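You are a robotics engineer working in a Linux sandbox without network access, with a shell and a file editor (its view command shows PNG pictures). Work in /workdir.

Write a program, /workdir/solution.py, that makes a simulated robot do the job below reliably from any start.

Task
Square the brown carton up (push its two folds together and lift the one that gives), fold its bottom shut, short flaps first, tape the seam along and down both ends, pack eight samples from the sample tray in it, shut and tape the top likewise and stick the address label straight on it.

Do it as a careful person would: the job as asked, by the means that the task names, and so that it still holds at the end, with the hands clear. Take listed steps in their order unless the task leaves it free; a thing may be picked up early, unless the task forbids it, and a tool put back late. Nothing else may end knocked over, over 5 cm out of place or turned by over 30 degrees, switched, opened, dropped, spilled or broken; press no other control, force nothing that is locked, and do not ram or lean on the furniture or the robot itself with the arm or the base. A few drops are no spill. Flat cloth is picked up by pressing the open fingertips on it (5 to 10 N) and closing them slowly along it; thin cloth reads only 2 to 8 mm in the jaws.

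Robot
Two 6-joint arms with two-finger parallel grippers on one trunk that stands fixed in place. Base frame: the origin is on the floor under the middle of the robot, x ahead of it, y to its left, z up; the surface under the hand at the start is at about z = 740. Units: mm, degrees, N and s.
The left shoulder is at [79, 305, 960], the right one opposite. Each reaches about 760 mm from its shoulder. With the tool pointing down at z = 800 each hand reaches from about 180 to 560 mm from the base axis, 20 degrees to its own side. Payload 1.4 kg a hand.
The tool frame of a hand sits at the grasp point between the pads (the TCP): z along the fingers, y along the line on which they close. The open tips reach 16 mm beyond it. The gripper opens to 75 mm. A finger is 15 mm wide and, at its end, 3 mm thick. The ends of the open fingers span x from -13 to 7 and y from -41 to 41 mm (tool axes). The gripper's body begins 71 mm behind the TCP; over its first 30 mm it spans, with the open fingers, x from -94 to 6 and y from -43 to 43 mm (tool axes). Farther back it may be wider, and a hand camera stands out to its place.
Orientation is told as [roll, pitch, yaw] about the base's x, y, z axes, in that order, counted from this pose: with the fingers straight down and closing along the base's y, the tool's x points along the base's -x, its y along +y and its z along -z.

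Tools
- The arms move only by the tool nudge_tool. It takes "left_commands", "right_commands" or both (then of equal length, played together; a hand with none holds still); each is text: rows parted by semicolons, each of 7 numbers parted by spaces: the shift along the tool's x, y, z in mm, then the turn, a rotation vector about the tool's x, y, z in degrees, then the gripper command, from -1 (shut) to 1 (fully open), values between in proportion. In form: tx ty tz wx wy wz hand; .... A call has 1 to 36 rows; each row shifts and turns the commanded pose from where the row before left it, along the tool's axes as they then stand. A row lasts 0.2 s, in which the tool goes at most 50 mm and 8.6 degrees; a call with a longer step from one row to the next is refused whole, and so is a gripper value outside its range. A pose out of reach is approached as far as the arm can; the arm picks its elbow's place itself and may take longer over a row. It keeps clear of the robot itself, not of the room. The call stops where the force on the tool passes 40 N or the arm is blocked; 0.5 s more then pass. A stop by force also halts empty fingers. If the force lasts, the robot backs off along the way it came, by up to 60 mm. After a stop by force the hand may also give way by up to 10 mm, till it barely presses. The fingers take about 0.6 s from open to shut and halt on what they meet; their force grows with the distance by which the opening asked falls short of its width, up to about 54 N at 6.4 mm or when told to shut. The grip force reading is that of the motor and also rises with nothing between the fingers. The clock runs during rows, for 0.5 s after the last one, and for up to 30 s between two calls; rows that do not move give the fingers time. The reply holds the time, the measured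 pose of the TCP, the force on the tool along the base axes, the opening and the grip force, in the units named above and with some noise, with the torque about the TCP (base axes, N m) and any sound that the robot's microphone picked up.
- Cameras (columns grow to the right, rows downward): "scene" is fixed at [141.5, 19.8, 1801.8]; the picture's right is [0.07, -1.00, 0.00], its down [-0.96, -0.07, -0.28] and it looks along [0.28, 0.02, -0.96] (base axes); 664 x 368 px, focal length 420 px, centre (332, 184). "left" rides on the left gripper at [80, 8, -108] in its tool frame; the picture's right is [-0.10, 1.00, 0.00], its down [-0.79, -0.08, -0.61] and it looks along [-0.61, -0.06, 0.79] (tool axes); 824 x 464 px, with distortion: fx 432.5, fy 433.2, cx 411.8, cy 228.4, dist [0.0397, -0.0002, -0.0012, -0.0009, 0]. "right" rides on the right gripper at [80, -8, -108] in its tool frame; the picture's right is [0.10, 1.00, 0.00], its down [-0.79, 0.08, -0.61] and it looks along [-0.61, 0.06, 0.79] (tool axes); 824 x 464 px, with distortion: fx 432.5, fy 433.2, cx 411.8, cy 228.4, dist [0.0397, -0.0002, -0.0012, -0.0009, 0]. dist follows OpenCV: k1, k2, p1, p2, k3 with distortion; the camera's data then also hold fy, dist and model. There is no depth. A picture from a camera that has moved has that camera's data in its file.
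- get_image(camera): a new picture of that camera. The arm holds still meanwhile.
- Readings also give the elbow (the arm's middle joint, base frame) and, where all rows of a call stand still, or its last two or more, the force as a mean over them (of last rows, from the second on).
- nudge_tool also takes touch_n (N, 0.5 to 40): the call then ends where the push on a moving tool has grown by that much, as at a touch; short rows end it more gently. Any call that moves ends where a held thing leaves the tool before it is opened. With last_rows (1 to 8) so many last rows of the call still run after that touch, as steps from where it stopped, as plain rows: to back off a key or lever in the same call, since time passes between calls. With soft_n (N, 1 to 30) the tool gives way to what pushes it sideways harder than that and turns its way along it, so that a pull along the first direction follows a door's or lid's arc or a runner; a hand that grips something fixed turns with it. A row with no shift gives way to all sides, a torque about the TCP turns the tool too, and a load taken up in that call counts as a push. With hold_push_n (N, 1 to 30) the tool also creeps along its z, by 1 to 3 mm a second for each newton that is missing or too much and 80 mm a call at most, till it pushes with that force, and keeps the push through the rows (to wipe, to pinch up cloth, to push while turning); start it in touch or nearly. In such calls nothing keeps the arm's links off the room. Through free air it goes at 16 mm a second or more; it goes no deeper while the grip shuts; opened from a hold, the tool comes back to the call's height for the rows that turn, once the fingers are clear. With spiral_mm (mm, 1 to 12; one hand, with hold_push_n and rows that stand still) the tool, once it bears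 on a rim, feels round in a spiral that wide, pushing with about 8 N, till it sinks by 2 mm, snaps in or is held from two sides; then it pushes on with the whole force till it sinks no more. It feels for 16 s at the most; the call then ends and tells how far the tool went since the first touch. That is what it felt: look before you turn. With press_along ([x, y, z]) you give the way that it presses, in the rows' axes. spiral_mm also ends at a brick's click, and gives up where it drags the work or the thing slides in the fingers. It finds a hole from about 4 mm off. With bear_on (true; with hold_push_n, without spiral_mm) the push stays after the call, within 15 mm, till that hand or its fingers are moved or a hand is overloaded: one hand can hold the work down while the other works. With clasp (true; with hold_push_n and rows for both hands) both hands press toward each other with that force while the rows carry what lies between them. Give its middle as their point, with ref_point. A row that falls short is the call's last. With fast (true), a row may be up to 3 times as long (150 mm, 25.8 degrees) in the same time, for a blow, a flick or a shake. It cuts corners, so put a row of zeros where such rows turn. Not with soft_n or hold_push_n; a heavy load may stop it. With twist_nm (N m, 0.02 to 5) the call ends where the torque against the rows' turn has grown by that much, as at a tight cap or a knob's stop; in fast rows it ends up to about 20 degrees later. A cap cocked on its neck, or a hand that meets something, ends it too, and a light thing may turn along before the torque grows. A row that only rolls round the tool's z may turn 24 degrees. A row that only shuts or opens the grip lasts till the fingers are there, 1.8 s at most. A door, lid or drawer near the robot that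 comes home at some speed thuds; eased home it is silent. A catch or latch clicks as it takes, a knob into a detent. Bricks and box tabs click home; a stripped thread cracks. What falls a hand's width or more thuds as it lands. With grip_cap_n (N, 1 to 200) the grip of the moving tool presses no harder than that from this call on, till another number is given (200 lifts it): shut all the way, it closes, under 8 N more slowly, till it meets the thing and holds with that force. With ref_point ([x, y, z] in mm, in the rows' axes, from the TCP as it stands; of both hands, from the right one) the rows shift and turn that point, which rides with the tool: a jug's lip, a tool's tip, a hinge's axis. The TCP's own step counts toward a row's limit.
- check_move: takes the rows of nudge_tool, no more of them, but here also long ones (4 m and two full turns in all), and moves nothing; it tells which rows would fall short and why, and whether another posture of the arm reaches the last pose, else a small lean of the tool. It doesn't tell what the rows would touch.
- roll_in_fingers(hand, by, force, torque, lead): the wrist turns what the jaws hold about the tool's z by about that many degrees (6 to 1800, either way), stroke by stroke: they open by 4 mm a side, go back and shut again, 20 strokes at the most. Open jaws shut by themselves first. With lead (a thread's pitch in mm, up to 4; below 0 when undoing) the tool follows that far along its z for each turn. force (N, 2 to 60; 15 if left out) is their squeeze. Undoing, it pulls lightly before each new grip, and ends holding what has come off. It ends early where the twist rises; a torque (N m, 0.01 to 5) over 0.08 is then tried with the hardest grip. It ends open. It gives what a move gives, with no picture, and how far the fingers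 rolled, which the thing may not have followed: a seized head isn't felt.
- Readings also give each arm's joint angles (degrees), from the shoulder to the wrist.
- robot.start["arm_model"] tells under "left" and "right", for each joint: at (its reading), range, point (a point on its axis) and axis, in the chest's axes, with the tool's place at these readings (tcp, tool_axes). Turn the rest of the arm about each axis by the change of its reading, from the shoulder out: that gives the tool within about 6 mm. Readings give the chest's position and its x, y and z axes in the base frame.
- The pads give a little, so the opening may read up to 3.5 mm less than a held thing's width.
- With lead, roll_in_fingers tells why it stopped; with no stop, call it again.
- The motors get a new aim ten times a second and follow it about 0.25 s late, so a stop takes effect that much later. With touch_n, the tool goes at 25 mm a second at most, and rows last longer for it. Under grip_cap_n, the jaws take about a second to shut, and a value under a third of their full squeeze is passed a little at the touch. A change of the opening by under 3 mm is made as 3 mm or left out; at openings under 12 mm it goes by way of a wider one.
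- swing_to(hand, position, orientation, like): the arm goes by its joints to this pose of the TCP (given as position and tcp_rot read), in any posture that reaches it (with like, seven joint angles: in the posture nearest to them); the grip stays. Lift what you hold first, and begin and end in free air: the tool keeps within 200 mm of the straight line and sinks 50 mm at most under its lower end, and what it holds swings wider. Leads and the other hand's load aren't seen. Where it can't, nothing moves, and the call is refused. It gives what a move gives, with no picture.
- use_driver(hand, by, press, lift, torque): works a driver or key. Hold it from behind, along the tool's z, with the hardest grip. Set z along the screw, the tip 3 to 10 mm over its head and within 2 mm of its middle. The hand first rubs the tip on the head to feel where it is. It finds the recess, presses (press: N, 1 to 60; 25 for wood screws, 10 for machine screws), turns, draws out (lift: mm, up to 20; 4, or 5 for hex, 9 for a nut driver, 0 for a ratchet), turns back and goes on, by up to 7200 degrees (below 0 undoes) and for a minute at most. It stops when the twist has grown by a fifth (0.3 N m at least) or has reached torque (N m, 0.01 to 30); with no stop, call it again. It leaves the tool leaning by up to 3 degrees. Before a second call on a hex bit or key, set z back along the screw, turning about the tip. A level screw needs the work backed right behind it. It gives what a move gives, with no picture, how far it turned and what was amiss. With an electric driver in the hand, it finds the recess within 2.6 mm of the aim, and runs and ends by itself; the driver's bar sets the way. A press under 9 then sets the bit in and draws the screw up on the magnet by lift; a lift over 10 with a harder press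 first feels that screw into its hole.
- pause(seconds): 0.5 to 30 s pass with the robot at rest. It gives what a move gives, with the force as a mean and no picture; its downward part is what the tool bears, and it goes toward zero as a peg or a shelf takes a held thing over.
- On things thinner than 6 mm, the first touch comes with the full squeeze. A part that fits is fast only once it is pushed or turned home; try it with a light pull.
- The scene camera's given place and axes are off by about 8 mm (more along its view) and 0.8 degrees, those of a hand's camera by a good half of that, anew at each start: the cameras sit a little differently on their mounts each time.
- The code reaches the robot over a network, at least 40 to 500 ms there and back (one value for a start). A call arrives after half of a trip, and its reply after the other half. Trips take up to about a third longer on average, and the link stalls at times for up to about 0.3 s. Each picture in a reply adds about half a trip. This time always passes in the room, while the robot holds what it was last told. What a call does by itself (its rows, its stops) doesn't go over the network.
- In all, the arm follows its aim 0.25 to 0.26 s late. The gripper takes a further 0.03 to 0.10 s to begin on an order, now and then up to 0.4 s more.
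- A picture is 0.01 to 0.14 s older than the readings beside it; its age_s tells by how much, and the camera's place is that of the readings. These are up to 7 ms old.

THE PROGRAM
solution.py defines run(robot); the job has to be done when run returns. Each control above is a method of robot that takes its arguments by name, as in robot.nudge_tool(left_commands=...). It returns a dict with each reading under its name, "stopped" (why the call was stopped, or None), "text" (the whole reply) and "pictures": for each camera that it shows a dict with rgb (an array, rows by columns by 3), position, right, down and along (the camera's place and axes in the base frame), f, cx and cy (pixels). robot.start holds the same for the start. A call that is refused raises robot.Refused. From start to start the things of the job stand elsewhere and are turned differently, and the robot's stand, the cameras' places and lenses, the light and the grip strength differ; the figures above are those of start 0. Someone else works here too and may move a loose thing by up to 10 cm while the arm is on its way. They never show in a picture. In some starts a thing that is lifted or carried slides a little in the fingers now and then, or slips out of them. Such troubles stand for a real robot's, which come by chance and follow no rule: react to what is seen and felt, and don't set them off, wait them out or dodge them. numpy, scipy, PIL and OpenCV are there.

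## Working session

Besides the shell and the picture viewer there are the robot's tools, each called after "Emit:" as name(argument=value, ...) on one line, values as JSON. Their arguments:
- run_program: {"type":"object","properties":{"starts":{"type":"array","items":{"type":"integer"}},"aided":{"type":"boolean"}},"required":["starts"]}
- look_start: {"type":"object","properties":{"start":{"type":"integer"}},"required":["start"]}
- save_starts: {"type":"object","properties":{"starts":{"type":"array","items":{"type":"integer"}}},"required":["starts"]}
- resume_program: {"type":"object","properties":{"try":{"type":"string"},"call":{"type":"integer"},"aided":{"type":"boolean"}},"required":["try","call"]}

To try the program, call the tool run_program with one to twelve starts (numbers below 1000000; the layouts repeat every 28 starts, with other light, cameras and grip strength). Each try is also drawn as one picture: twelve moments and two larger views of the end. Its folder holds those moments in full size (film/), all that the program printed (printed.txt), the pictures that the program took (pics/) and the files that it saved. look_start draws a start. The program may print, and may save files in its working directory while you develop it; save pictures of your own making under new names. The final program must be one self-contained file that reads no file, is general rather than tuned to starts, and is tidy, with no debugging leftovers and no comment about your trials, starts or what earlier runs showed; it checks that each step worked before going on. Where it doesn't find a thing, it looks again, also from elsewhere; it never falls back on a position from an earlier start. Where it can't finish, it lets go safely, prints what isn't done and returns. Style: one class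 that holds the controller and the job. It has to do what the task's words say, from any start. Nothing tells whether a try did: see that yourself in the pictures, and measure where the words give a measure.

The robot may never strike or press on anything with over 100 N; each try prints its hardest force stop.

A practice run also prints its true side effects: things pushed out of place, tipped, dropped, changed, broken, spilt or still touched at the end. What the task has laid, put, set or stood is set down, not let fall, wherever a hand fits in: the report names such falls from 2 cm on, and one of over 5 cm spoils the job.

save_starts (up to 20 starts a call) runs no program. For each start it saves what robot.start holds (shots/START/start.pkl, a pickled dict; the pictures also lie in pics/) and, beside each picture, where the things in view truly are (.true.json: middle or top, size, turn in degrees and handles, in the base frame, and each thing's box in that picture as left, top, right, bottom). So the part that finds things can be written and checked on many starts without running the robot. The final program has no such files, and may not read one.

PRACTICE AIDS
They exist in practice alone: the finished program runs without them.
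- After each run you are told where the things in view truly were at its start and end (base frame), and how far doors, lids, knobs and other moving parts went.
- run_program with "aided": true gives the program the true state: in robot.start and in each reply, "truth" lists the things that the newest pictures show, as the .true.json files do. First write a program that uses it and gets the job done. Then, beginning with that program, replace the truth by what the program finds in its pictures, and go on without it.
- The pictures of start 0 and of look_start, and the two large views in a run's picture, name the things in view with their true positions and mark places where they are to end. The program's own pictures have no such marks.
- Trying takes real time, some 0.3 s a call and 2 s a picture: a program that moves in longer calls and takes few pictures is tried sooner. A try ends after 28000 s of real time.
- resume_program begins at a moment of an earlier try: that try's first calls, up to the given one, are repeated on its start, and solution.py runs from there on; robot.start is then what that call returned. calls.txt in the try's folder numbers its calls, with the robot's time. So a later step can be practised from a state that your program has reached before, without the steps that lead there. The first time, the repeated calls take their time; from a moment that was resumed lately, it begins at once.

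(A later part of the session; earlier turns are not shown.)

View /workdir/tmp/a.png

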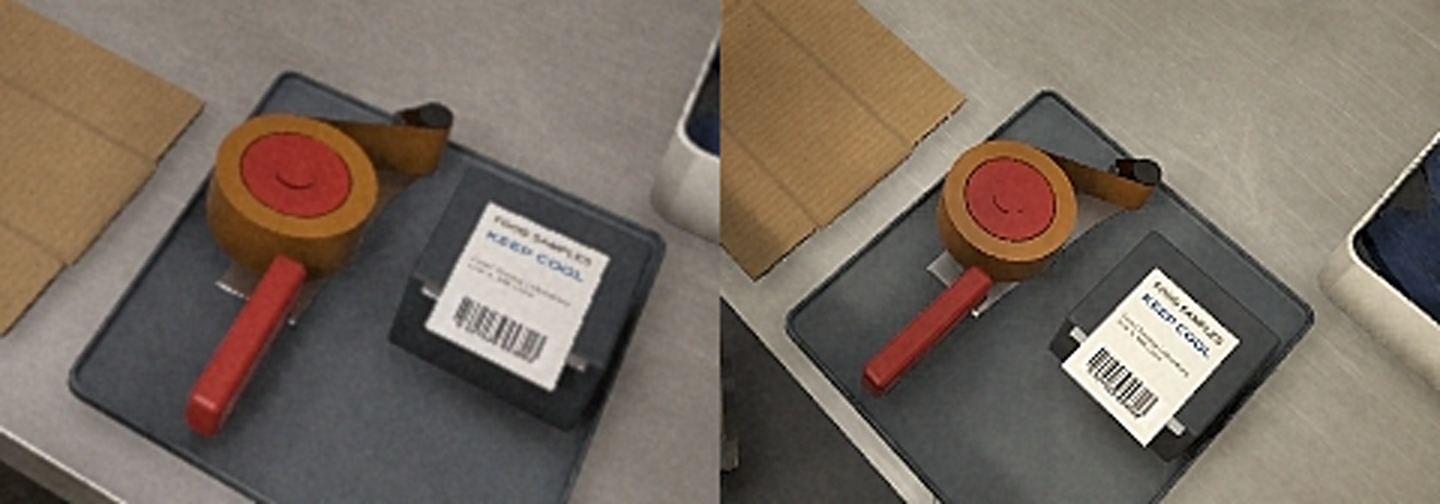

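```bash
cd /workdir; mkdir -p dev
cat > dev/base.py <<'E'
import numpy as np, cv2, time, pickle
from scipy.spatial.transform import Rotation as Rot
np.set_printoptions(precision=1, suppress=True, linewidth=170)
R0 = np.diag([-1.0, 1.0, -1.0])
def rv(v): return Rot.from_rotvec(np.asarray(v, float), degrees=True).as_matrix()
def logr(R): return Rot.from_matrix(R).as_rotvec(degrees=True)
def rx(a): return rv([a, 0, 0])
def ry(a): return rv([0, a, 0])
def rz(a): return rv([0, 0, a])
def rpy(r, p, y): return rz(y) @ ry(p) @ rx(r) @ R0
def torpy(R): return Rot.from_matrix(R @ R0.T).as_euler('xyz', degrees=True)
def unit(v):
    v = np.asarray(v, float); return v / np.linalg.norm(v)
def V(*a): return np.array(a, float)
def frame(z, x=None, y=None):
    z = unit(z)
    if x is not None:
        x = np.asarray(x, float); x = unit(x - z * (x @ z)); y = np.cross(z, x)
    else:
        y = np.asarray(y, float); y = unit(y - z * (y @ z)); x = np.cross(y, z)
    return np.column_stack([x, y, z])
IDX = [0, 1, 3, 4, 5, 6]
class Kin:
    def __init__(s, start, side):
        m = start['arm_model'][side]; c = np.array(start['chest position'])
        s.q0 = np.array(m['at'])[IDX]; s.lim = np.array(m['range'])[IDX]
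        s.pt = np.array(m['point'])[IDX] + c; s.ax = np.array([unit(a) for a in np.array(m['axis'])[IDX]])
        s.p0 = np.array(m['tcp']) + c; s.R0 = Rot.from_matrix(np.array(m['tool_axes']).T).as_matrix()
        s.K = [np.array([[0, -a[2], a[1]], [a[2], 0, -a[0]], [-a[1], a[0], 0]]) for a in s.ax]
        s.K2 = [k @ k for k in s.K]
    def fk(s, q, full=False):
        R = np.eye(3); t = np.zeros(3); P = []; A = []
        for i, d in enumerate(np.radians(q - s.q0)):
            P.append(R @ s.pt[i] + t); A.append(R @ s.ax[i])
            r = np.eye(3) + np.sin(d) * s.K[i] + (1 - np.cos(d)) * s.K2[i]
            t = t + R @ (s.pt[i] - r @ s.pt[i]); R = R @ r
        if full: return R @ s.p0 + t, R @ s.R0, np.array(P), np.array(A)
        return R @ s.p0 + t, R @ s.R0
    def ik(s, p, R, q, n=40):
        q = np.array(q, float)
        for _ in range(n):
            pp, RR, P, A = s.fk(q, True)
            e = np.r_[p - pp, 200 * cv2.Rodrigues(R @ RR.T)[0].ravel()]
            if np.linalg.norm(e) < 0.2: break
            J = np.vstack([np.cross(A, pp - P).T, 200 * A.T])
            d = np.degrees(np.linalg.solve(J.T @ J + 30 * np.eye(6), J.T @ e))
            d *= min(1, 25 / max(np.abs(d).max(), 1e-9))
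            q = np.clip(q + d, s.lim[:, 0], s.lim[:, 1])
        return q, np.linalg.norm(e)
E
cat > dev/e1.py <<'E'
def run(robot):
    s = robot.start
    last = {'r': s}
    def pose(h): return np.array(last['r'][h + '_position']), rpy(*last['r'][h + '_tcp_rot'])
    cmd = {h: pose(h) for h in ('left', 'right')}
    def go(h, p, R, g=1, step=35):
        p0, Ra = cmd[h]; p = np.array(p, float)
        w = logr(Ra.T @ R); n = int(max(np.linalg.norm(p - p0) / step, np.linalg.norm(w) / 8, 0)) + 1
        rows = []
        for i in range(n):
            Ri = Ra @ rv(w * i / n)
            rows.append(' '.join('%.3f' % v for v in np.r_[Ri.T @ (p - p0) / n, w / n, g]))
        t = time.time()
        r = robot.nudge_tool(**{h + '_commands': '; '.join(rows)})
        last['r'] = r; cmd[h] = (p, R)
        pp, RR = pose(h)
        print(h, p, 'err', pp - p, logr(RR @ R.T), 'F', r[h + '_force'], 'q', r[h + '_joint angles'], r['stopped'], list(r['pictures']), 't', r['time'], round(time.time() - t, 1))
        return r
    r = go('right', [300, -200, 950], rpy(0, 0, 0))
    print(r['text'])
    print(r.keys())
    r = robot.get_image(camera='right'); print(r['text']); print(r.keys())
    for k in range(3): go('right', [300, -200, 950], rpy(0, 0, 0))
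    go('right', [400, -230, 880], rpy(0, 0, 0)); robot.get_image(camera='right')
    go('right', [480, -230, 860], rpy(0, 20, 0)); robot.get_image(camera='right')
    go('right', [480, -200, 870], rpy(0, 0, -90)); robot.get_image(camera='right')
    go('right', [380, -120, 820], rpy(0, -10, -90)); robot.get_image(camera='right')
    go('right', [480, -130, 800], rpy(0, -25, -90)); robot.get_image(camera='right')
    go('right', [420, -200, 920], rpy(0, 0, 0))
    go('right', [500, -290, 870], rpy(0, 0, 90)); robot.get_image(camera='right')
    go('right', [330, -300, 860], rpy(0, 0, 90)); robot.get_image(camera='right')
    go('right', [320, -384, 860], rpy(0, 0, 0)); robot.get_image(camera='right')
    go('right', [310, -384, 810], rpy(0, -25, 0)); robot.get_image(camera='right')
    go('right', [320, -384, 900], rpy(0, 0, 0))
    go('left', [520, 230, 900], rpy(0, -25, 0)); robot.get_image(camera='left')
    go('left', [560, 230, 980], rpy(0, -50, 0)); robot.get_image(camera='left')
    r = robot.get_image(camera='scene')
    print(r['truth'])
    print(robot.check_move(left_commands='0 0 300 0 0 0 1')['text'])
E
cat dev/base.py dev/e1.py > solution.py
```

```text
(no output)
```

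Emit:
run_program(starts=[0], aided=true)

```text
start 0: the program ran to its end; ended at 32 s after 31 calls; force stops 0; side effects: none; picture: runs/004_start0/film.png
truly, at the start (base frame, mm): brown carton middle [400.0, 99.0, 742.0], turned -90.0 degrees; sample middle [437.0, 299.0, 768.0], turned 90.0 degrees; brown carton inside top [350.0, 99.0, 818.0], turned -90.0 degrees; sample middle [360.0, 287.0, 768.0], turned 104.0 degrees; sample middle [424.0, 382.0, 768.0], turned 97.0 degrees; sample middle [501.0, 395.0, 768.0], turned 108.0 degrees; sample middle [591.0, 324.0, 768.0], turned 87.0 degrees; sample middle [578.0, 407.0, 768.0], turned 94.0 degrees; sample middle [347.0, 370.0, 768.0], turned 111.0 degrees; sample middle [514.0, 312.0, 768.0], turned 101.0 degrees; address label middle [426.0, -384.0, 820.0], turned -92.0 degrees; brown carton front bottom flap middle [306.0, 99.0, 742.0], turned to 0.0 degrees (shut 90.0, open 0.0); brown carton left bottom flap middle [310.0, 134.0, 748.0], turned to 0.0 degrees (shut 90.0, open 0.0); brown carton back bottom flap middle [306.0, -51.0, 751.0], turned to 0.0 degrees (shut 90.0, open 0.0); brown carton left wall middle [400.0, 134.0, 748.0], turned to 2.0 degrees (shut 90.0, open 0.0); brown carton back wall middle [400.0, -51.0, 751.0], turned to 178.0 degrees (shut 90.0, open 0.0)
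truly, at the end (base frame, mm): sample middle [437.0, 299.0, 768.0], turned 90.0 degrees; brown carton inside top [350.0, 99.0, 818.0], turned -90.0 degrees; sample middle [360.0, 287.0, 768.0], turned 104.0 degrees; sample middle [424.0, 382.0, 768.0], turned 97.0 degrees; sample middle [591.0, 324.0, 768.0], turned 87.0 degrees; sample middle [347.0, 370.0, 768.0], turned 111.0 degrees; sample middle [514.0, 312.0, 768.0], turned 101.0 degrees; address label middle [426.0, -384.0, 820.0], turned -92.0 degrees; label feeder middle [452.0, -385.0, 782.0], turned -92.0 degrees; tape gun tray middle [424.0, -311.0, 746.0], turned -92.0 degrees; red tape gun middle [422.0, -237.0, 774.0], turned -2.0 degrees; brown carton left top flap middle [490.0, 134.0, 748.0], turned to 0.0 degrees (shut 90.0, open 0.0); sample tray middle [469.0, 347.0, 746.0], turned 99.0 degrees; brown carton front top flap middle [494.0, 99.0, 742.0], turned to 0.0 degrees (shut 90.0, open 0.0); brown carton left wall middle [400.0, 134.0, 748.0], turned to 2.0 degrees (shut 90.0, open 0.0); carton leaflet middle [818.0, 210.0, 873.0], turned -90.0 degrees
truly, parts that move: brown carton front bottom flap turns from 90 (shut) to 0 (open) degrees: 0 at the start, 0 to 0 on the way, 0 at the end; brown carton left bottom flap turns from 90 (shut) to 0 (open) degrees: 0 at the start, 0 to 0 on the way, 0 at the end; brown carton back bottom flap turns from 90 (shut) to 0 (open) degrees: 0 at the start, 0 to 0 on the way, 0 at the end; brown carton left wall turns from 90 (shut) to 0 (open) degrees: 2 at the start, 2 to 2 on the way, 2 at the end; brown carton back wall turns from 90 (shut) to 0 (open) degrees: 178 at the start, 178 to 178 on the way, 178 at the end; brown carton right bottom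 flap turns from 90 (shut) to 0 (open) degrees: -0 at the start, -0 to -0 on the way, -0 at the end; brown carton right wall turns from 90 (shut) to 0 (open) degrees: 2 at the start, 2 to 2 on the way, 2 at the end; brown carton right top flap turns from 90 (shut) to 0 (open) degrees: -0 at the start, -0 to -0 on the way, -0 at the end
tilt': 0, 'foot_top_z': [745.0, 791.0]}, {'name': 'brown carton inside', 'top': [350.0, 99.0, 818.0], 'size': [208.0, 138.0], 'yaw': -90.0}, {'name': 'sample', 'centre': [360.0, 287.0, 768.0], 'size': [45.0, 45.0, 46.0], 'yaw': 104.0, 'tilt': 0, 'foot_top_z': [745.0, 791.0]}, {'name': 'sample', 'centre': [424.0, 382.0, 768.0], 'size': [45.0, 45.0, 46.0], 'yaw': 97.0, 'tilt': 0, 'foot_top_z': [745.0, 791.0]}, {'name': 'sample', 'centre': [591.0, 324.0, 768.0], 'size': [45.0, 45.0, 46.0], 'yaw': 87.0, 'tilt': 0, 'foot_top_z': [745.0, 791.0]}, {'name': 'sample', 'centre': [347.0, 370.0, 768.0], 'size': [45.0, 45.0, 46.0], 'yaw': 111.0, 'tilt': 0, 'foot_top_z': [745.0, 791.0]}, {'name': 'sample', 'centre': [514.0, 312.0, 768.0], 'size': [45.0, 45.0, 46.0], 'yaw': 101.0, 'tilt': 0, 'foot_top_z': [745.0, 791.0]}, {'name': 'address label', 'centre': [426.0, -384.0, 820.0], 'size': [76.0, 114.0, 0.0], 'yaw': -92.0, 'tilt': 0, 'foot_top_z': [819.0, 821.0]}, {'name': 'label feeder', 'centre': [452.0, -385.0, 782.0], 'size': [120.0, 118.0, 75.0], 'yaw': -92.0, 'tilt': 0, 'foot_top_z': [745.0, 820.0]}, {'name': 'tape gun tray', 'centre': [424.0, -311.0, 746.0], 'size': [290.0, 340.0, 12.0], 'yaw': -92.0, 'tilt': 0, 'foot_top_z': [740.0, 752.0]}, {'name': 'red tape gun', 'centre': [422.0, -237.0, 774.0], 'size': [307.0, 125.0, 58.0], 'yaw': -2.0, 'tilt': 0, 'foot_top_z': [745.0, 803.0], 'handles': [[328.0, -251.0, 774.0]]}, {'name': 'brown carton left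 top flap', 'centre': [490.0, 134.0, 748.0], 'handles': [[520.0, 134.0, 748.0]], 'moves': 'turns', 'axis': [0.0, 1.0, -0.03], 'pivot': [452.0, 134.0, 748.0], 'now': 0.0, 'shut_open': [90.0, 0.0]}, {'name': 'sample tray', 'centre': [469.0, 347.0, 746.0], 'size': [190.0, 330.0, 12.0], 'yaw': 99.0, 'tilt': 0, 'foot_top_z': [740.0, 752.0]}, {'name': 'brown carton front top flap', 'centre': [494.0, 99.0, 742.0], 'handles': [[524.0, 99.0, 742.0]], 'moves': 'turns', 'axis': [0.0, -1.0, 0.0], 'pivot': [456.0, 99.0, 742.0], 'now': 0.0, 'shut_open': [90.0, 0.0]}, {'name': 'brown carton left wall', 'centre': [400.0, 134.0, 748.0], 'moves': 'turns', 'axis': [-1.0, 0.0, 0.0], 'pivot': [400.0, 59.0, 749.0], 'now': 2.0, 'shut_open': [90.0, 0.0]}, {'name': 'carton leaflet', 'centre': [818.0, 210.0, 873.0], 'size': [420.0, 193.0, 265.0], 'yaw': -90.0, 'tilt': 0, 'foot_top_z': [740.0, 1005.0]}]
left hand would fall short: row 1 (row 1: the arm is stretched; short by 58.0 mm and 0.0 degrees; no clear posture reaches the last pose from here)
```

```bash
cd /workdir/runs/004_start0; ls . pics film | head -80 | tr '\n' ' '; cut -c1-330 printed.txt | head -70; head -5 calls.txt | cut -c1-200
cat > /workdir/dev/mont.py <<'E'
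import sys,cv2,numpy as np,glob
# mont.py out cols width files...
out,cols,w=sys.argv[1],int(sys.argv[2]),int(sys.argv[3])
ims=[]
for f in sys.argv[4:]:
    im=cv2.imread(f); h=int(w*464/824)
    im=cv2.resize(im,(w,h),interpolation=cv2.INTER_AREA if w<im.shape[1] else cv2.INTER_CUBIC)
    cv2.putText(im,f.split('/')[-1][:-4],(3,14),0,0.5,(255,0,255),1); ims.append(im)
while len(ims)%cols: ims.append(ims[0]*0)
cv2.imwrite(out,np.vstack([np.hstack(ims[i:i+cols]) for i in range(0,len(ims),cols)]))
E
python3 /workdir/dev/mont.py /workdir/tmp/a.png 3 660 $(ls pics/*right.png pics/*left.png | sort | tail -12)
```

```text
.: calls.txt film film.png pics printed.txt solution.py  film: 00_0s.png 01_6s.png 02_6s.png 03_12s.png 04_20s.png 05_20s.png 06_26s.png 07_26s.png 08_31s.png 09_32s.png 10_32s.png 11_32s.png  pics: 000_left.json 000_left.png 000_right.json 000_right.png 000_scene.json 000_scene.png 002_right.json 002_right.png 008_right.json 008_right.png 010_right.json 010_right.png 012_right.json 012_right.png 015_right.json 015_right.png 017_right.json 017_right.png 021_right.json 021_right.png 023_right.json 023_right.png 025_right.json 025_right.png 028_right.json 028_right.png 031_left.json 031_left.png 034_left.json 034_left.png 035_scene.json 035_scene.png right [ 300. -200.  950.] err [ 0.5 -0.9  0.1] [-0.2  0.1 -0.3] F [2.1, 0.6, 1.4] q [19.3, 6.9, 0.0, 104.1, 69.1, 90.2, 19.6] None [] t 2.0 1.5
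time: 2.0
left_position: [314.2, 380.4, 1008.7]
left_tcp_rot: [0.2, -0.4, -0.4]
left_force: [-0.6, 0.6, -1.4]
left_torque: [0.01, 0.02, -0.01]
left_grip_width: 74.9
left_grip_force: 0.1
left_joint angles: [-15.0, 7.9, 0.0, 89.6, 82.1, 90.1, -15.4]
left_elbow: [114.2, 314.9, 1221.0]
right_position: [300.5, -200.9, 950.1]
right_tcp_rot: [-0.2, 0.1, -0.3]
right_force: [2.1, 0.6, 1.4]
right_torque: [-0.03, 0.01, -0.06]
right_grip_width: 74.9
right_grip_force: 0.0
right_joint angles: [19.3, 6.9, 0.0, 104.1, 69.1, 90.2, 19.6]
right_elbow: [109.1, -283.0, 1222.0]
right joints allow a turn about the tool's z of: [100.0, -140.0]
chest position: [-0.0, 0.0, 960.2]
chest axes: [[1.0, 0.0, 0.0], [0.0, 1.0, 0.0], [0.0, 0.0, 1.0]]
dict_keys(['stopped', 'text', 'time', 'left_position', 'left_tcp_rot', 'left_force', 'left_torque', 'left_grip_width', 'left_grip_force', 'left_joint angles', 'left_elbow', 'right_position', 'right_tcp_rot', 'right_force', 'right_torque', 'right_grip_width', 'right_grip_force', 'right_joint angles', 'right_elbow', "right joints 
taken
dict_keys(['stopped', 'text', 'taken', 'truth', 'pictures'])
right [ 300. -200.  950.] err [ 0.5 -1.1  0.1] [-0.2  0.1 -0.3] F [1.9, 0.7, 1.2] q [19.2, 6.9, 0.0, 104.1, 69.2, 90.2, 19.6] None [] t 3.0 0.7
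right [ 300. -200.  950.] err [ 0.5 -1.1  0.1] [-0.2  0.1 -0.3] F [2.5, 0.5, -0.3] q [19.2, 6.9, 0.0, 104.1, 69.2, 90.2, 19.6] None [] t 3.7 0.6
right [ 300. -200.  950.] err [ 0.5 -1.2  0.1] [-0.2  0.1 -0.3] F [1.7, 0.6, -0.1] q [19.2, 6.9, 0.0, 104.1, 69.2, 90.2, 19.6] None [] t 4.5 0.6
right [ 400. -230.  880.] err [-0.7 -1.5  0.9] [-0.2  0.2 -0.3] F [-3.2, -0.7, 0.0] q [10.2, 29.0, 0.0, 90.9, 60.4, 90.2, 10.5] None [] t 5.9 1.1
right [ 480. -230.  860.] err [-25.5  -0.2   8.5] [-0.2 -6.7 -0.3] F [-1.0, -0.8, 0.1] q [8.4, 58.5, 0.0, 46.6, 88.1, 88.2, 8.5] None [] t 7.3 1.0
right [ 480. -200.  870.] err [-28.9   0.3   5.6] [ 0.2 -6.3  0.1] F [3.7, -0.6, -0.5] q [8.5, 25.0, 0.0, 98.4, 50.4, 90.8, 98.4] None [] t 10.6 2.5
right [ 380. -120.  820.] err [-11.4  -9.6   1.8] [ 1.7 -6.3  0.5] F [0.5, 0.0, 0.6] q [27.5, 21.1, 0.0, 116.4, 40.7, 100.3, 117.3] None [] t 12.3 1.3
right [ 480. -130.  800.] err [-9.2 -9.  13.9] [ 1.5 -6.5  0.2] F [-3.7, -1.8, 0.5] q [25.5, 44.5, 0.0, 80.6, 59.7, 113.9, 117.7] None [] t 13.7 1.0
right [ 420. -200.  920.] err [-20.  -12.    3.2] [ 0.9 -6.7  0.2] F [1.3, 1.2, -0.4] q [13.2, 21.4, 0.0, 91.2, 60.7, 90.6, 13.1] None [] t 16.8 2.3
right [ 500. -290.  870.] err [-15.3 -10.8  12.4] [ 1.  -6.6 -0.1] F [-0.8, 0.5, 0.4] q [5.7, 30.8, 0.0, 87.9, 54.6, 89.6, -84.3] None [] t 19.8 2.2
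right [ 330. -300.  860.] err [-12.5 -11.5  -8.2] [ 1.1 -6.5  0.5] F [2.1, -0.6, -1.3] q [7.0, -0.6, 0.0, 136.1, 37.9, 89.6, -83.6] None [] t 21.5 1.2
right [ 320. -384.  860.] err [-12.4 -12.2 -10.9] [ 1.1 -6.7  0.6] F [-1.4, 1.1, -0.4] q [-20.0, 9.6, 0.0, 124.5, 39.9, 86.7, -20.4] None [] t 24.7 2.2
right [ 310. -384.  810.] err [ -6.1 -10.1  -5.8] [ 1.4 -2.9 -0.2] F [0.6, -0.6, -0.1] q [-25.6, 1.0, 0.0, 150.0, 3.9, 77.2, -22.3] None [] t 26.2 1.1
right [ 320. -384.  900.] err [-11.3 -12.2  -4.9] [ 1.6 -3.6  0.6] F [-1.3, -0.3, -0.8] q [-19.6, 8.3, 0.0, 114.9, 54.1, 87.3, -20.1] None [] t 27.8 1.1
left [520. 230. 900.] err [-0.5  0.2  0.2] [-0.1  0.1 -0.1] F [-4.0, 0.7, -0.2] q [9.2, 31.2, 0.0, 83.8, 40.4, 93.7, 8.3] None [] t 29.9 1.6
left [560. 230. 980.] err [-0.9 -0.7 -1.3] [-0.5  0.6  0.4] F [2.8, -1.2, 1.8] q [9.9, 18.3, 0.0, 94.9, 17.8, 97.5, 7.1] None [] t 31.5 1.1
[{'name': 'sample', 'centre': [437.0, 299.0, 768.0], 'size': [45.0, 45.0, 46.0], 'yaw': 90.0, 'tilt': 0, 'foot_top_z': [745.0, 791.0]}, {'name': 'brown carton inside', 'top': [350.0, 99.0, 818.0], 'size': [208.0, 138.0], 'yaw': -90.0}, {'name': 'sample', 'centre': [360.0, 287.0, 768.0], 'size': [45.0, 45.0, 46.0], 'yaw': 104.0, 
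left hand would fall short: row 1 (row 1: the arm is stretched; short by 58.0 mm and 0.0 degrees; no clear posture reaches the last pose from here)
1 2.0 s nudge_tool
2 2.1 s get_image
3 3.0 s nudge_tool
4 3.7 s nudge_tool
5 4.5 s nudge_tool
```

View /workdir/tmp/a.png

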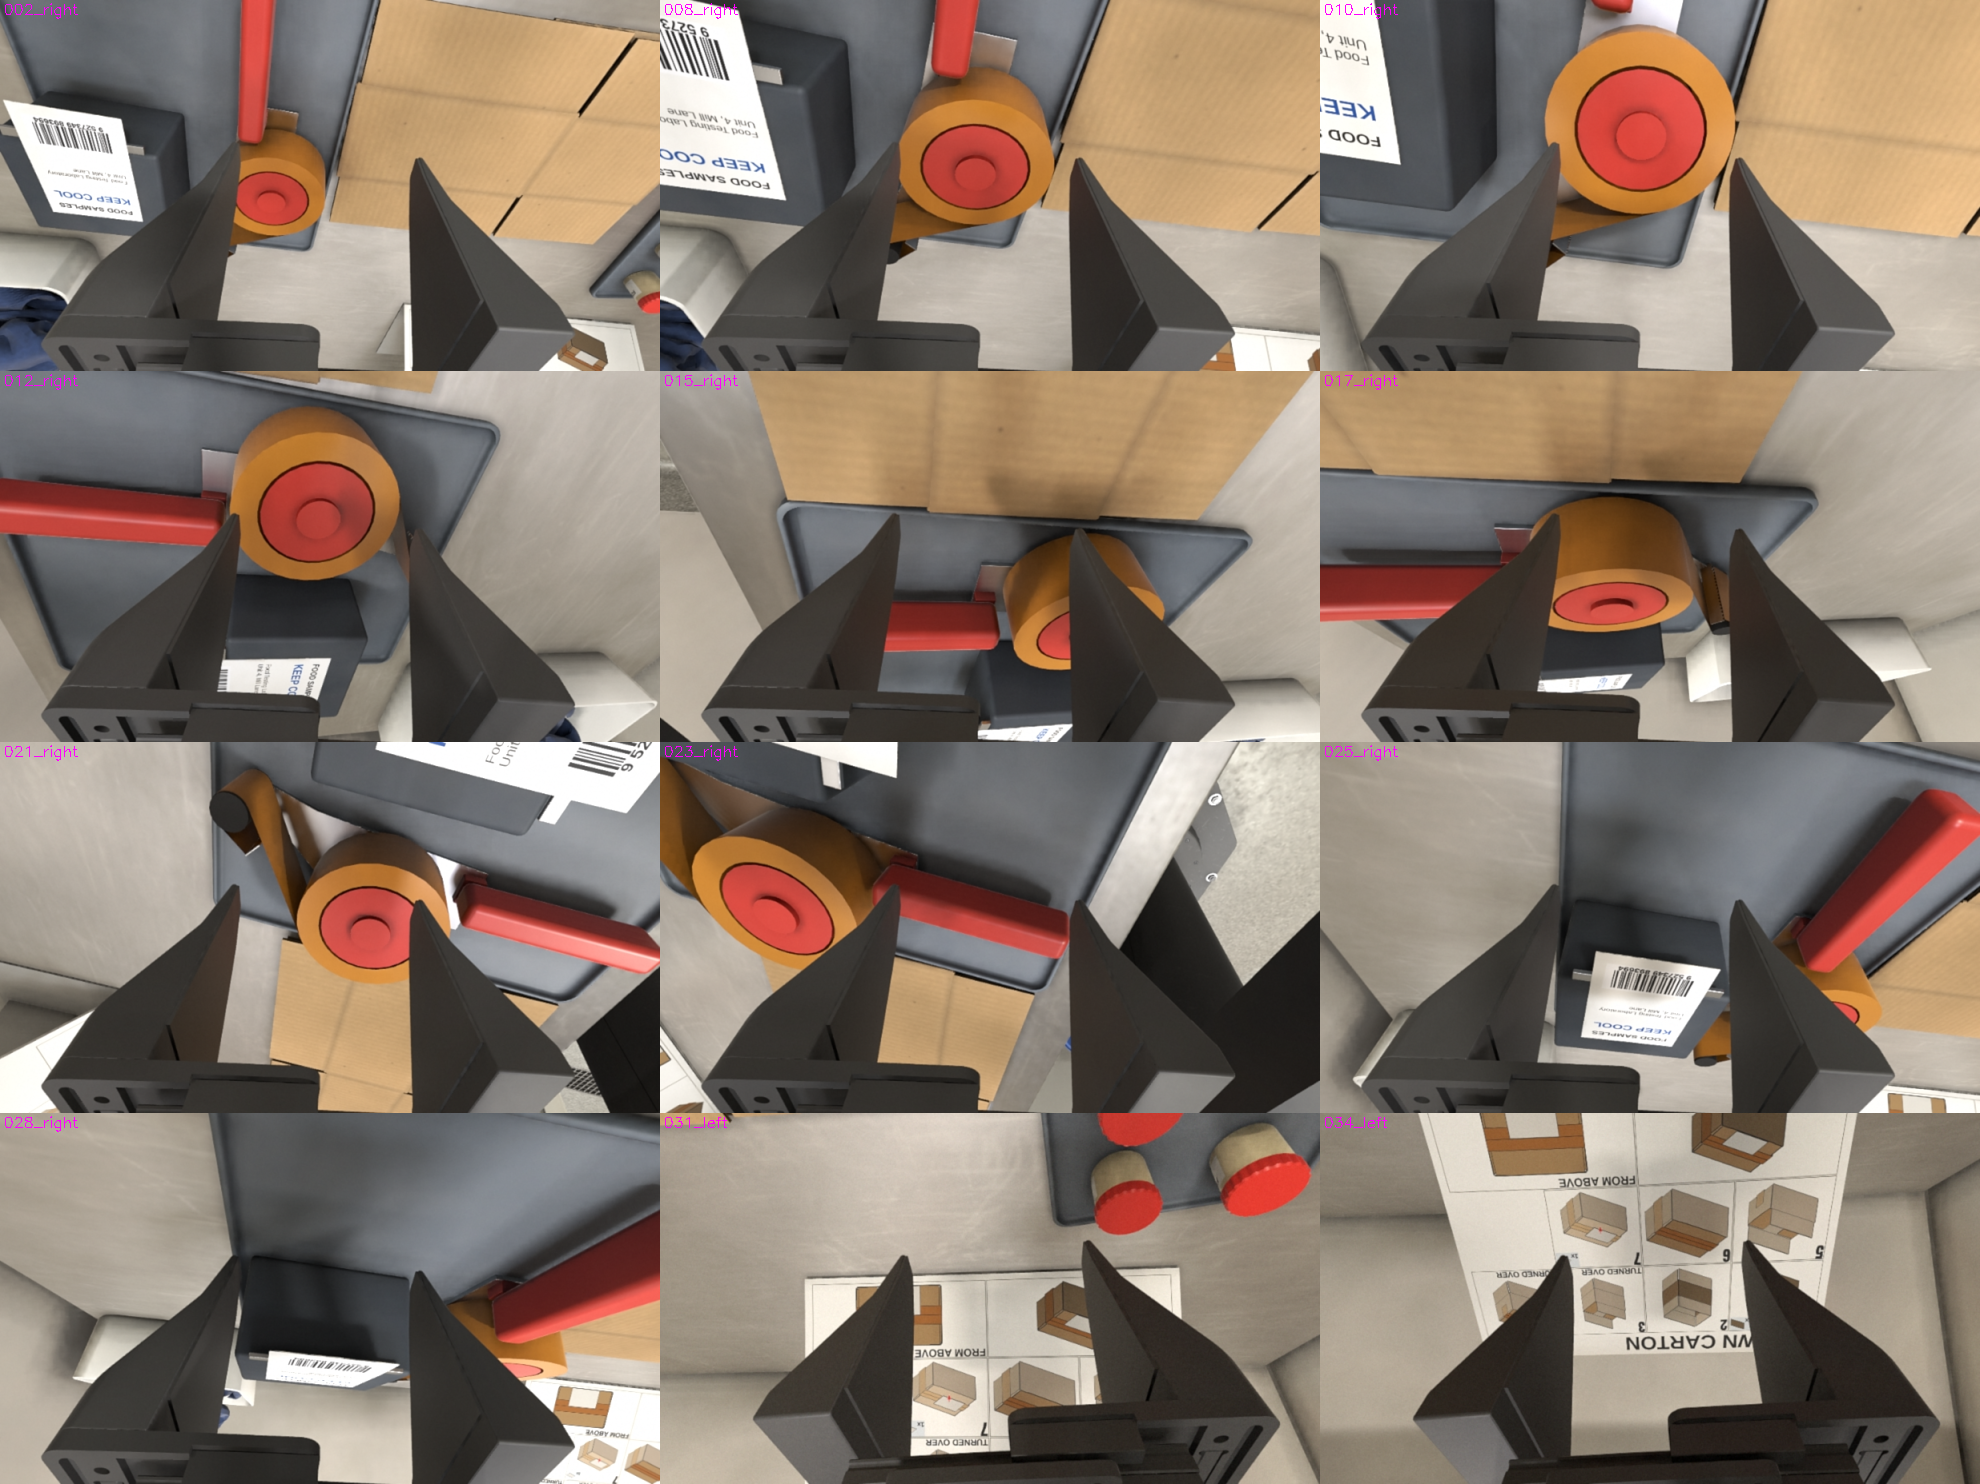

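```bash
cd /workdir
cat > dev/ctl.py <<'E'
class Ctl:
    def __init__(s, robot):
        s.robot = robot; st = robot.start
        if 'left_position' not in st: st = robot.pause(seconds=0.5)
        s.r = st
        model = robot.start if 'arm_model' in robot.start else pickle.load(open('/workdir/shots/0/start.pkl', 'rb'))
        s.kin = {h: Kin(model, h) for h in ('left', 'right')}
        s.cmd = {h: s.pose(h) for h in s.kin}
        s.g = {h: float(np.clip(st[h + '_grip_width'] / 37.5 - 1, -1, 1)) if st[h + '_grip_force'] < 8 else -1 for h in s.kin}
        s.log = open('log.txt', 'w'); s.shots = []
    def say(s, *a): print(*a, file=s.log); s.log.flush()
    def pose(s, h): return np.array(s.r[h + '_position']), rpy(*s.r[h + '_tcp_rot'])
    def q(s, h): return np.array(s.r[h + '_joint angles'])[IDX]
    def force(s, h): return np.array(s.r[h + '_force'])
    def play(s, paths, **kw):
        n = max(len(v) for v in paths.values())
        paths = {h: v + [v[-1]] * (n - len(v)) for h, v in paths.items()}
        for h, v in paths.items():
            q = s.q(h)
            for i, (p, R, g) in enumerate(v):
                q, e = s.kin[h].ik(p, R, q)
                if e > 3:
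                    s.say('  UNREACH', h, i, p, torpy(R), round(e), q); v[i] = (*s.kin[h].fk(q), g)
        for a in range(0, n, 36):
            args = {}
            for h, v in paths.items():
                p0, Ra = s.cmd[h]; rows = []
                for p, R, g in v[a:a + 36]:
                    rows.append(' '.join('%.3f' % x for x in np.r_[Ra.T @ (p - p0), logr(Ra.T @ R), g])); p0, Ra = p, R
                args[h + '_commands'] = '; '.join(rows); s.cmd[h] = (p0, Ra); s.g[h] = g
            s.r = r = s.robot.nudge_tool(**args, **kw)
            extra = [l for l in r['text'].split('\n') if not l.startswith(('left', 'right', 'chest', 'time'))]
            for h in paths:
                pp, RR = s.pose(h); p, R = s.cmd[h]
                s.say('%6.1f' % r['time'], h[0], p, torpy(R), 'e', pp - p, logr(RR @ R.T), 'F', s.force(h), 'w', r[h + '_grip_width'], r[h + '_grip_force'], r['stopped'] or '', *extra)
            if r['stopped'] or kw.get('hold_push_n') or kw.get('soft_n'):
                for h in paths: s.cmd[h] = s.pose(h)
            if r['stopped']: return r
        return r
    def line(s, a, b, n):
        (p0, Ra, g0), (p1, Rb, g1) = a, b; w = logr(Ra.T @ Rb)
        return [(p0 + (p1 - p0) * t, Ra @ rv(w * t), g1) for t in np.arange(1, n + 1) / n]
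    def go(s, left=None, right=None, step=35, turn=8, **kw):
        way = {h: (w if isinstance(w, list) else [w]) for h, w in (('left', left), ('right', right)) if w is not None}
        cur = {h: (*s.cmd[h], s.g[h]) for h in way}; paths = {h: [] for h in way}
        for k in range(max(len(w) for w in way.values())):
            nxt = {}
            for h, w in way.items():
                t = tuple(w[min(k, len(w) - 1)]) + (None, None)
                nxt[h] = tuple(c if x is None else (np.array(x, float) if i < 2 else x) for i, (c, x) in enumerate(zip(cur[h], t)))
            n = max(int(max(np.linalg.norm(nxt[h][0] - cur[h][0]) / step, np.linalg.norm(logr(cur[h][1].T @ nxt[h][1])) / turn)) + 1 for h in way)
            for h in way: paths[h] += s.line(cur[h], nxt[h], n)
            cur = nxt
        return s.play(paths, **kw)
    def mv(s, h, p=None, R=None, g=None, **kw): return s.go(**{h: (p, R, g)}, **kw)
    def pic(s, cam, names=()):
        r = s.robot.get_image(camera=cam); s.truth = {t['name']: t for t in r.get('truth', [])}
        s.alltruth = r.get('truth', [])
        for n in s.truth:
            if any(k in n for k in names): s.say('   T', {k: v for k, v in s.truth[n].items() if k not in ('box', 'moves', 'shut_open')})
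        return r['pictures'][cam]
    def view(s, h, target, R, dist, up=22):
        c = V(80, 8 if h == 'left' else -8, -108); a = np.radians(38 - up)
        d = V(-np.sin(a), 0, np.cos(a))
        return np.array(target) - R @ (c + d * dist), R
E
cat > dev/e2.py <<'E'
def run(robot):
    c = Ctl(robot)
    c.mv('right', [400, -230, 900], rpy(0, 0, 0))
    for R, d in ((rpy(0, 10, 0), 190), (rpy(0, 0, 90), 190), (rpy(0, 0, -80), 190), (rpy(0, -20, -75), 180), (rpy(0,-25,115),190)):
        p, R = c.view('right', [560, -285, 775], R, d)
        c.go(right=[(c.cmd['right'][0] + V(0, 0, 40), None), (p + V(0, 0, 40), R), (p, R)]); c.pic('right')
    c.mv('right', [400, -230, 920], rpy(0, 0, 0))
    c.mv('left', *c.view('left', [790, 210, 880], rpy(0, -60, 0), 400, 18)); c.pic('left')
    c.mv('left', *c.view('left', [800, 280, 930], rpy(0, -60, 0), 220, 20)); c.pic('left')
    c.mv('left', *c.view('left', [800, 120, 930], rpy(0, -60, 0), 220, 20)); c.pic('left')
    c.mv('left', *c.view('left', [750, 200, 810], rpy(0, -55, 0), 260, 20)); c.pic('left')
    # views of the other hand
    c.mv('left', *c.view('left', [400, -100, 950], rpy(0, -75, -80), 400, 18))
    c.mv('right', [400, -100, 860], rpy(0, 0, 0)); c.pic('left')
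    c.mv('right', [400, -100, 860], rpy(0, 0, -80)); c.pic('left')
    c.mv('right', g=-1); c.pic('left')
    c.mv('right', [400, -100, 860], rpy(0, 0, 10)); c.pic('left')
E
cat dev/base.py dev/ctl.py dev/e2.py > solution.py
```

```text
(no output)
```

Emit:
run_program(starts=[0])

```text
start 0: the program crashed; ended at 16 s after 8 calls; force stops 0; side effects: none; picture: runs/005_start0/film.png
truly, at the start (base frame, mm): brown carton middle [400.0, 99.0, 742.0], turned -90.0 degrees; sample middle [437.0, 299.0, 768.0], turned 90.0 degrees; brown carton inside top [350.0, 99.0, 818.0], turned -90.0 degrees; sample middle [360.0, 287.0, 768.0], turned 104.0 degrees; sample middle [424.0, 382.0, 768.0], turned 97.0 degrees; sample middle [501.0, 395.0, 768.0], turned 108.0 degrees; sample middle [591.0, 324.0, 768.0], turned 87.0 degrees; sample middle [578.0, 407.0, 768.0], turned 94.0 degrees; sample middle [347.0, 370.0, 768.0], turned 111.0 degrees; sample middle [514.0, 312.0, 768.0], turned 101.0 degrees; address label middle [426.0, -384.0, 820.0], turned -92.0 degrees; brown carton front bottom flap middle [306.0, 99.0, 742.0], turned to 0.0 degrees (shut 90.0, open 0.0); brown carton left bottom flap middle [310.0, 134.0, 748.0], turned to 0.0 degrees (shut 90.0, open 0.0); brown carton back bottom flap middle [306.0, -51.0, 751.0], turned to 0.0 degrees (shut 90.0, open 0.0); brown carton left wall middle [400.0, 134.0, 748.0], turned to 2.0 degrees (shut 90.0, open 0.0); brown carton back wall middle [400.0, -51.0, 751.0], turned to 178.0 degrees (shut 90.0, open 0.0)
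truly, at the end (base frame, mm): brown carton middle [400.0, 99.0, 742.0], turned -90.0 degrees; sample middle [437.0, 299.0, 768.0], turned 90.0 degrees; brown carton inside top [350.0, 99.0, 818.0], turned -90.0 degrees; sample middle [360.0, 287.0, 768.0], turned 104.0 degrees; sample middle [424.0, 382.0, 768.0], turned 97.0 degrees; sample middle [501.0, 395.0, 768.0], turned 108.0 degrees; sample middle [591.0, 324.0, 768.0], turned 87.0 degrees; sample middle [578.0, 407.0, 768.0], turned 94.0 degrees; sample middle [347.0, 370.0, 768.0], turned 111.0 degrees; sample middle [514.0, 312.0, 768.0], turned 101.0 degrees; address label middle [426.0, -384.0, 820.0], turned -92.0 degrees; label feeder middle [452.0, -385.0, 782.0], turned -92.0 degrees; red tape gun middle [422.0, -237.0, 774.0], turned -2.0 degrees; tape gun tray middle [424.0, -311.0, 746.0], turned -92.0 degrees; brown carton back top flap middle [494.0, -51.0, 751.0], turned to 0.0 degrees (shut 90.0, open 0.0); sample tray middle [469.0, 347.0, 746.0], turned 99.0 degrees
truly, parts that move: brown carton front bottom flap turns from 90 (shut) to 0 (open) degrees: 0 at the start, 0 to 0 on the way, 0 at the end; brown carton left bottom flap turns from 90 (shut) to 0 (open) degrees: 0 at the start, 0 to 0 on the way, 0 at the end; brown carton back bottom flap turns from 90 (shut) to 0 (open) degrees: 0 at the start, 0 to 0 on the way, 0 at the end; brown carton left wall turns from 90 (shut) to 0 (open) degrees: 2 at the start, 2 to 2 on the way, 2 at the end; brown carton back wall turns from 90 (shut) to 0 (open) degrees: 178 at the start, 178 to 178 on the way, 178 at the end; brown carton back top flap turns from 90 (shut) to 0 (open) degrees: 0 at the start, 0 to 0 on the way, 0 at the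 end; brown carton right top flap turns from 90 (shut) to 0 (open) degrees: -0 at the start, -0 to -0 on the way, -0 at the end
Traceback (most recent call last):
  File "solution.py", line 120, in run
    c.go(right=[(c.cmd['right'][0] + V(0, 0, 40), None), (p + V(0, 0, 40), R), (p, R)]); c.pic('right')
    ~~~~^^^^^^^^^^^^^^^^^^^^^^^^^^^^^^^^^^^^^^^^^^^^^^^^^^^^^^^^^^^^^^^^^^^^^^^^^^^^^^^
  File "solution.py", line 103, in go
    return s.play(paths, **kw)
           ~~~~~~^^^^^^^^^^^^^
  File "solution.py", line 80, in play
    s.r = r = s.robot.nudge_tool(**args, **kw)
              ~~~~~~~~~~~~~~~~~~^^^^^^^^^^^^^^
Refused: row 3 steps farther than a row can; nothing moved
```

```bash
cd /workdir; python3 - <<'E'
s=open('dev/ctl.py').read()
s=s.replace("""        for a in range(0, n, 36):
            args = {}""","""        fine = {h: [] for h in paths}
        for i in range(n):
            prev = {h: v[i - 1] if i else (*s.cmd[h], s.g[h]) for h, v in paths.items()}
            m = max(int(max(np.linalg.norm(v[i][0] - prev[h][0]) / 49, np.linalg.norm(logr(prev[h][1].T @ v[i][1])) / 8.5)) + 1 for h, v in paths.items())
            for h, v in paths.items(): fine[h] += s.line(prev[h], v[i], m)
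        paths = fine; n = max(len(v) for v in paths.values())
        for a in range(0, n, 36):
            args = {}""")
s=s.replace("s.say('  UNREACH', h, i, p, torpy(R), round(e), q); v[i]","bad = (i, p, torpy(R), round(e), q); v[i]")
s=s.replace("            q = s.q(h)\n","            q = s.q(h); bad = None\n")
s=s.replace("        fine = {h: []","            if bad: s.say('  UNREACH', h, *bad)\n        fine = {h: []")
open('dev/ctl.py','w').write(s)
E
cat runs/005_start0/log.txt | cut -c1-200 | tail -5; cat dev/base.py dev/ctl.py dev/e2.py > solution.py
```

```text
  UNREACH right 2 [ 569.4 -303.3  888.5] [  0.4  -6.7 -78.4] 6 [-3.1 71.6 11.8 88.  96.4 75.2]
  UNREACH right 3 [ 569.4 -296.2  887.5] [  0.3 -13.4 -76.7] 36 [ -0.1  72.   10.2  88.  102.9  76.2]
  UNREACH right 4 [ 569.4 -289.   886.5] [ -0. -20. -75.] 52 [  2.9  79.8   2.   88.  109.5  77.2]
  UNREACH right 5 [ 569.4 -289.   866.5] [ -0. -20. -75.] 360 [  3.  118.    2.   88.  109.7  77.6]
  UNREACH right 6 [ 569.4 -289.   846.5] [ -0. -20. -75.] 342 [  3.  118.    2.   88.  109.7  77.6]
```

Emit:
run_program(starts=[0], aided=true)

```text
start 0: the program ran to its end; ended at 49 s after 29 calls; force stops 1, the hardest at 49 N; side effects: none; picture: runs/006_start0/film.png
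truly, at the start (base frame, mm): brown carton middle [400.0, 99.0, 742.0], turned -90.0 degrees; sample middle [437.0, 299.0, 768.0], turned 90.0 degrees; brown carton inside top [350.0, 99.0, 818.0], turned -90.0 degrees; sample middle [360.0, 287.0, 768.0], turned 104.0 degrees; sample middle [424.0, 382.0, 768.0], turned 97.0 degrees; sample middle [501.0, 395.0, 768.0], turned 108.0 degrees; sample middle [591.0, 324.0, 768.0], turned 87.0 degrees; sample middle [578.0, 407.0, 768.0], turned 94.0 degrees; sample middle [347.0, 370.0, 768.0], turned 111.0 degrees; sample middle [514.0, 312.0, 768.0], turned 101.0 degrees; address label middle [426.0, -384.0, 820.0], turned -92.0 degrees; brown carton front bottom flap middle [306.0, 99.0, 742.0], turned to 0.0 degrees (shut 90.0, open 0.0); brown carton left bottom flap middle [310.0, 134.0, 748.0], turned to 0.0 degrees (shut 90.0, open 0.0); brown carton back bottom flap middle [306.0, -51.0, 751.0], turned to 0.0 degrees (shut 90.0, open 0.0); brown carton left wall middle [400.0, 134.0, 748.0], turned to 2.0 degrees (shut 90.0, open 0.0); brown carton back wall middle [400.0, -51.0, 751.0], turned to 178.0 degrees (shut 90.0, open 0.0)
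truly, at the end (base frame, mm): sample middle [437.0, 299.0, 768.0], turned 90.0 degrees; brown carton inside top [350.0, 99.0, 818.0], turned -90.0 degrees; sample middle [360.0, 287.0, 768.0], turned 104.0 degrees; sample middle [424.0, 382.0, 768.0], turned 97.0 degrees; sample middle [501.0, 395.0, 768.0], turned 108.0 degrees; sample middle [591.0, 324.0, 768.0], turned 87.0 degrees; sample middle [578.0, 407.0, 768.0], turned 94.0 degrees; sample middle [347.0, 370.0, 768.0], turned 111.0 degrees; sample middle [514.0, 312.0, 768.0], turned 101.0 degrees; address label middle [426.0, -384.0, 820.0], turned -92.0 degrees; brown carton back wall middle [400.0, -51.0, 751.0], turned to 178.0 degrees (shut 90.0, open 0.0); brown carton back top flap middle [494.0, -51.0, 751.0], turned to 0.0 degrees (shut 90.0, open 0.0); brown carton back bottom flap middle [306.0, -51.0, 751.0], turned to 0.0 degrees (shut 90.0, open 0.0); red tape gun middle [422.0, -237.0, 774.0], turned -2.0 degrees; brown carton left bottom flap middle [310.0, 134.0, 748.0], turned to 0.0 degrees (shut 90.0, open 0.0); brown carton left wall middle [400.0, 134.0, 748.0], turned to 2.0 degrees (shut 90.0, open 0.0)
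truly, parts that move: brown carton front bottom flap turns from 90 (shut) to 0 (open) degrees: 0 at the start, 0 to 0 on the way, 0 at the end; brown carton left bottom flap turns from 90 (shut) to 0 (open) degrees: 0 at the start, 0 to 0 on the way, 0 at the end; brown carton back bottom flap turns from 90 (shut) to 0 (open) degrees: 0 at the start, 0 to 0 on the way, 0 at the end; brown carton left wall turns from 90 (shut) to 0 (open) degrees: 2 at the start, 2 to 2 on the way, 2 at the end; brown carton back wall turns from 90 (shut) to 0 (open) degrees: 178 at the start, 178 to 178 on the way, 178 at the end; brown carton back top flap turns from 90 (shut) to 0 (open) degrees: 0 at the start, 0 to 0 on the way, 0 at the end; brown carton right top flap turns from 90 (shut) to 0 (open) degrees: -0 at the start, -0 to -0 on the way, -0 at the end; brown carton left top flap turns from 90 (shut) to 0 (open) degrees: 0 at the start, 0 to 0 on the way, 0 at the end
```

```bash
cd /workdir/runs/006_start0; cut -c1-230 log.txt; ls pics/*.png | tr '\n' ' '; python3 /workdir/dev/mont.py /workdir/tmp/a.png 3 660 $(ls pics/*.png | sort | tail -13)
```

```text
   2.4 r [ 400. -230.  900.] [0. 0. 0.] e [-1.7 -0.5  1.1] [-0.3  0.2 -0.3] F [-2.  -0.5  0.2] w 74.9 0.0 
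  UNREACH right 10 [ 600.2 -277.   843.7] [ 0. 10.  0.] 70 [ 2.1 68.8 34.  75.7 89.6  2.1]
   5.2 r [ 540.3 -279.2  818.9] [ 0.4 -1.5 -0. ] e [0.7 0.5 2.1] [-0.1 -0.3 -0.1] F [ 3.2 -1.1  0.3] w 74.9 0.2 
  UNREACH right 11 [ 550.1 -261.   884.5] [-0.1 -0.3 75. ] 9 [  9.2  66.5  23.6  88.   89.8 -65.8]
   9.3 r [ 552.  -257.4  849.6] [ 0.  0. 90.] e [3.4 0.2 1.9] [ 0.3 -0.9 -0.3] F [-4.7 -1.  -1.2] w 74.9 0.0 
  UNREACH right 25 [ 572.7 -310.8  849.6] [  0.   0. -80.] 22 [-5.9 71.8 21.2 86.7 90.  74.1]
  15.4 r [ 569.5 -310.5  849.5] [  0.3  -0.1 -80.1] e [1.1 0.8 2.2] [-0.1 -0.5  0.3] F [ 2.   0.4 -1.6] w 74.9 0.0 
  UNREACH right 6 [ 569.4 -289.   846.5] [ -0. -20. -75.] 342 [  3.  118.    2.   88.  109.7  77.6]
  18.5 r [ 432.2 -296.   553.8] [-32.1 -11.  -66.5] e [135.6  14.1 240.9] [  2.2 -29.8   0.7] F [-5.8  2.1  2.7] w 74.9 0.1 stopped in row 10 (right hand): the force on the tool passed its limit at 49 N (the readings are from afte
  UNREACH right 25 [ 555.5 -294.3  854.3] [  0. -25. 115.] 466 [  3.6  76.8   7.8  88.   95.9 118. ]
  25.2 r [ 624.7 -243.2  864.4] [   9.3   -1.7 -114.9] e [-0.3 -2.7 -1. ] [-0.5 -0.3  0.1] F [3.5 0.5 1.2] w 74.9 0.0  stops so far: 1, the hardest at 49 N
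  28.9 r [ 400. -230.  920.] [-0.  0. -0.] e [ 1.5 -0.7 -4.5] [-0.1 -0.7 -0.7] F [3.5 0.5 0.1] w 74.9 0.0  stops so far: 1, the hardest at 49 N
  31.3 l [529.6 202.  964.7] [ -0. -60.   0.] e [-1.1  0.2  0.5] [0.4 0.2 0. ] F [-2.4  0.9 -0.2] w 74.9 0.1  stops so far: 1, the hardest at 49 N
  33.2 l [718.3 272.  991. ] [  0. -60.  -0.] e [-0.5  0.9 -0.6] [ 0.  -0.1  0.5] F [-5.3 -0.2 -0.7] w 74.9 0.2  stops so far: 1, the hardest at 49 N
  UNREACH left 4 [718.3 112.  991. ] [  0. -60.  -0.] 5 [ 19.3  74.1   2.6  44.3 106.6   9.8]
  35.0 l [713.3 113.8 988.9] [ -0.2 -60.4   0.1] e [2.7 0.7 6.5] [-0.2 -0.8 -0.2] F [-3.   1.5  0.2] w 74.9 0.1  stops so far: 1, the hardest at 49 N
  36.8 l [635.7 192.  889.6] [  0. -55.  -0.] e [-1.6  0.5 -9.5] [0.2 1.5 0.1] F [ 3.7 -0.8 -1.5] w 74.9 0.0  stops so far: 1, the hardest at 49 N
  39.8 l [344.6 167.9 964.5] [  0. -75. -80.] e [ 0.5  1.  -0.8] [0.3 0.2 0.3] F [-1.9 -1.2 -0.9] w 74.9 0.0  stops so far: 1, the hardest at 49 N
  41.4 r [ 400. -100.  860.] [ 0.  0. -0.] e [ 1.1 -2.2 -2.7] [-0.1 -0.3  0.1] F [-2.9 -1.6  1.3] w 74.9 0.1  stops so far: 1, the hardest at 49 N
  44.3 r [ 400. -100.  860.] [ -0.   0. -80.] e [ 0.7 -1.9 -5. ] [-0.3 -0.2  0.2] F [2.1 0.2 0.7] w 74.9 0.0  stops so far: 1, the hardest at 49 N
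  45.6 r [ 400. -100.  860.] [ -0.   0. -80.] e [ 1.2 -1.6 -4.3] [-0.1 -0.5 -0.1] F [ 1.5  1.5 -0.1] w 0.0 41.8  stops so far: 1, the hardest at 49 N
  48.8 r [ 400. -100.  860.] [-0.  0. 10.] e [ 1.9 -1.3 -4.1] [-0.3 -0.7 -0.4] F [-3.4 -2.   0.6] w 0.0 42.0  stops so far: 1, the hardest at 49 N
pics/000_left.png pics/000_right.png pics/000_scene.png pics/004_right.png pics/006_right.png pics/009_right.png pics/011_right.png pics/014_right.png pics/018_left.png pics/020_left.png pics/022_left.png pics/025_left.png pics/028_left.png pics/031_left.png pics/033_left.png pics/035_left.png 
```

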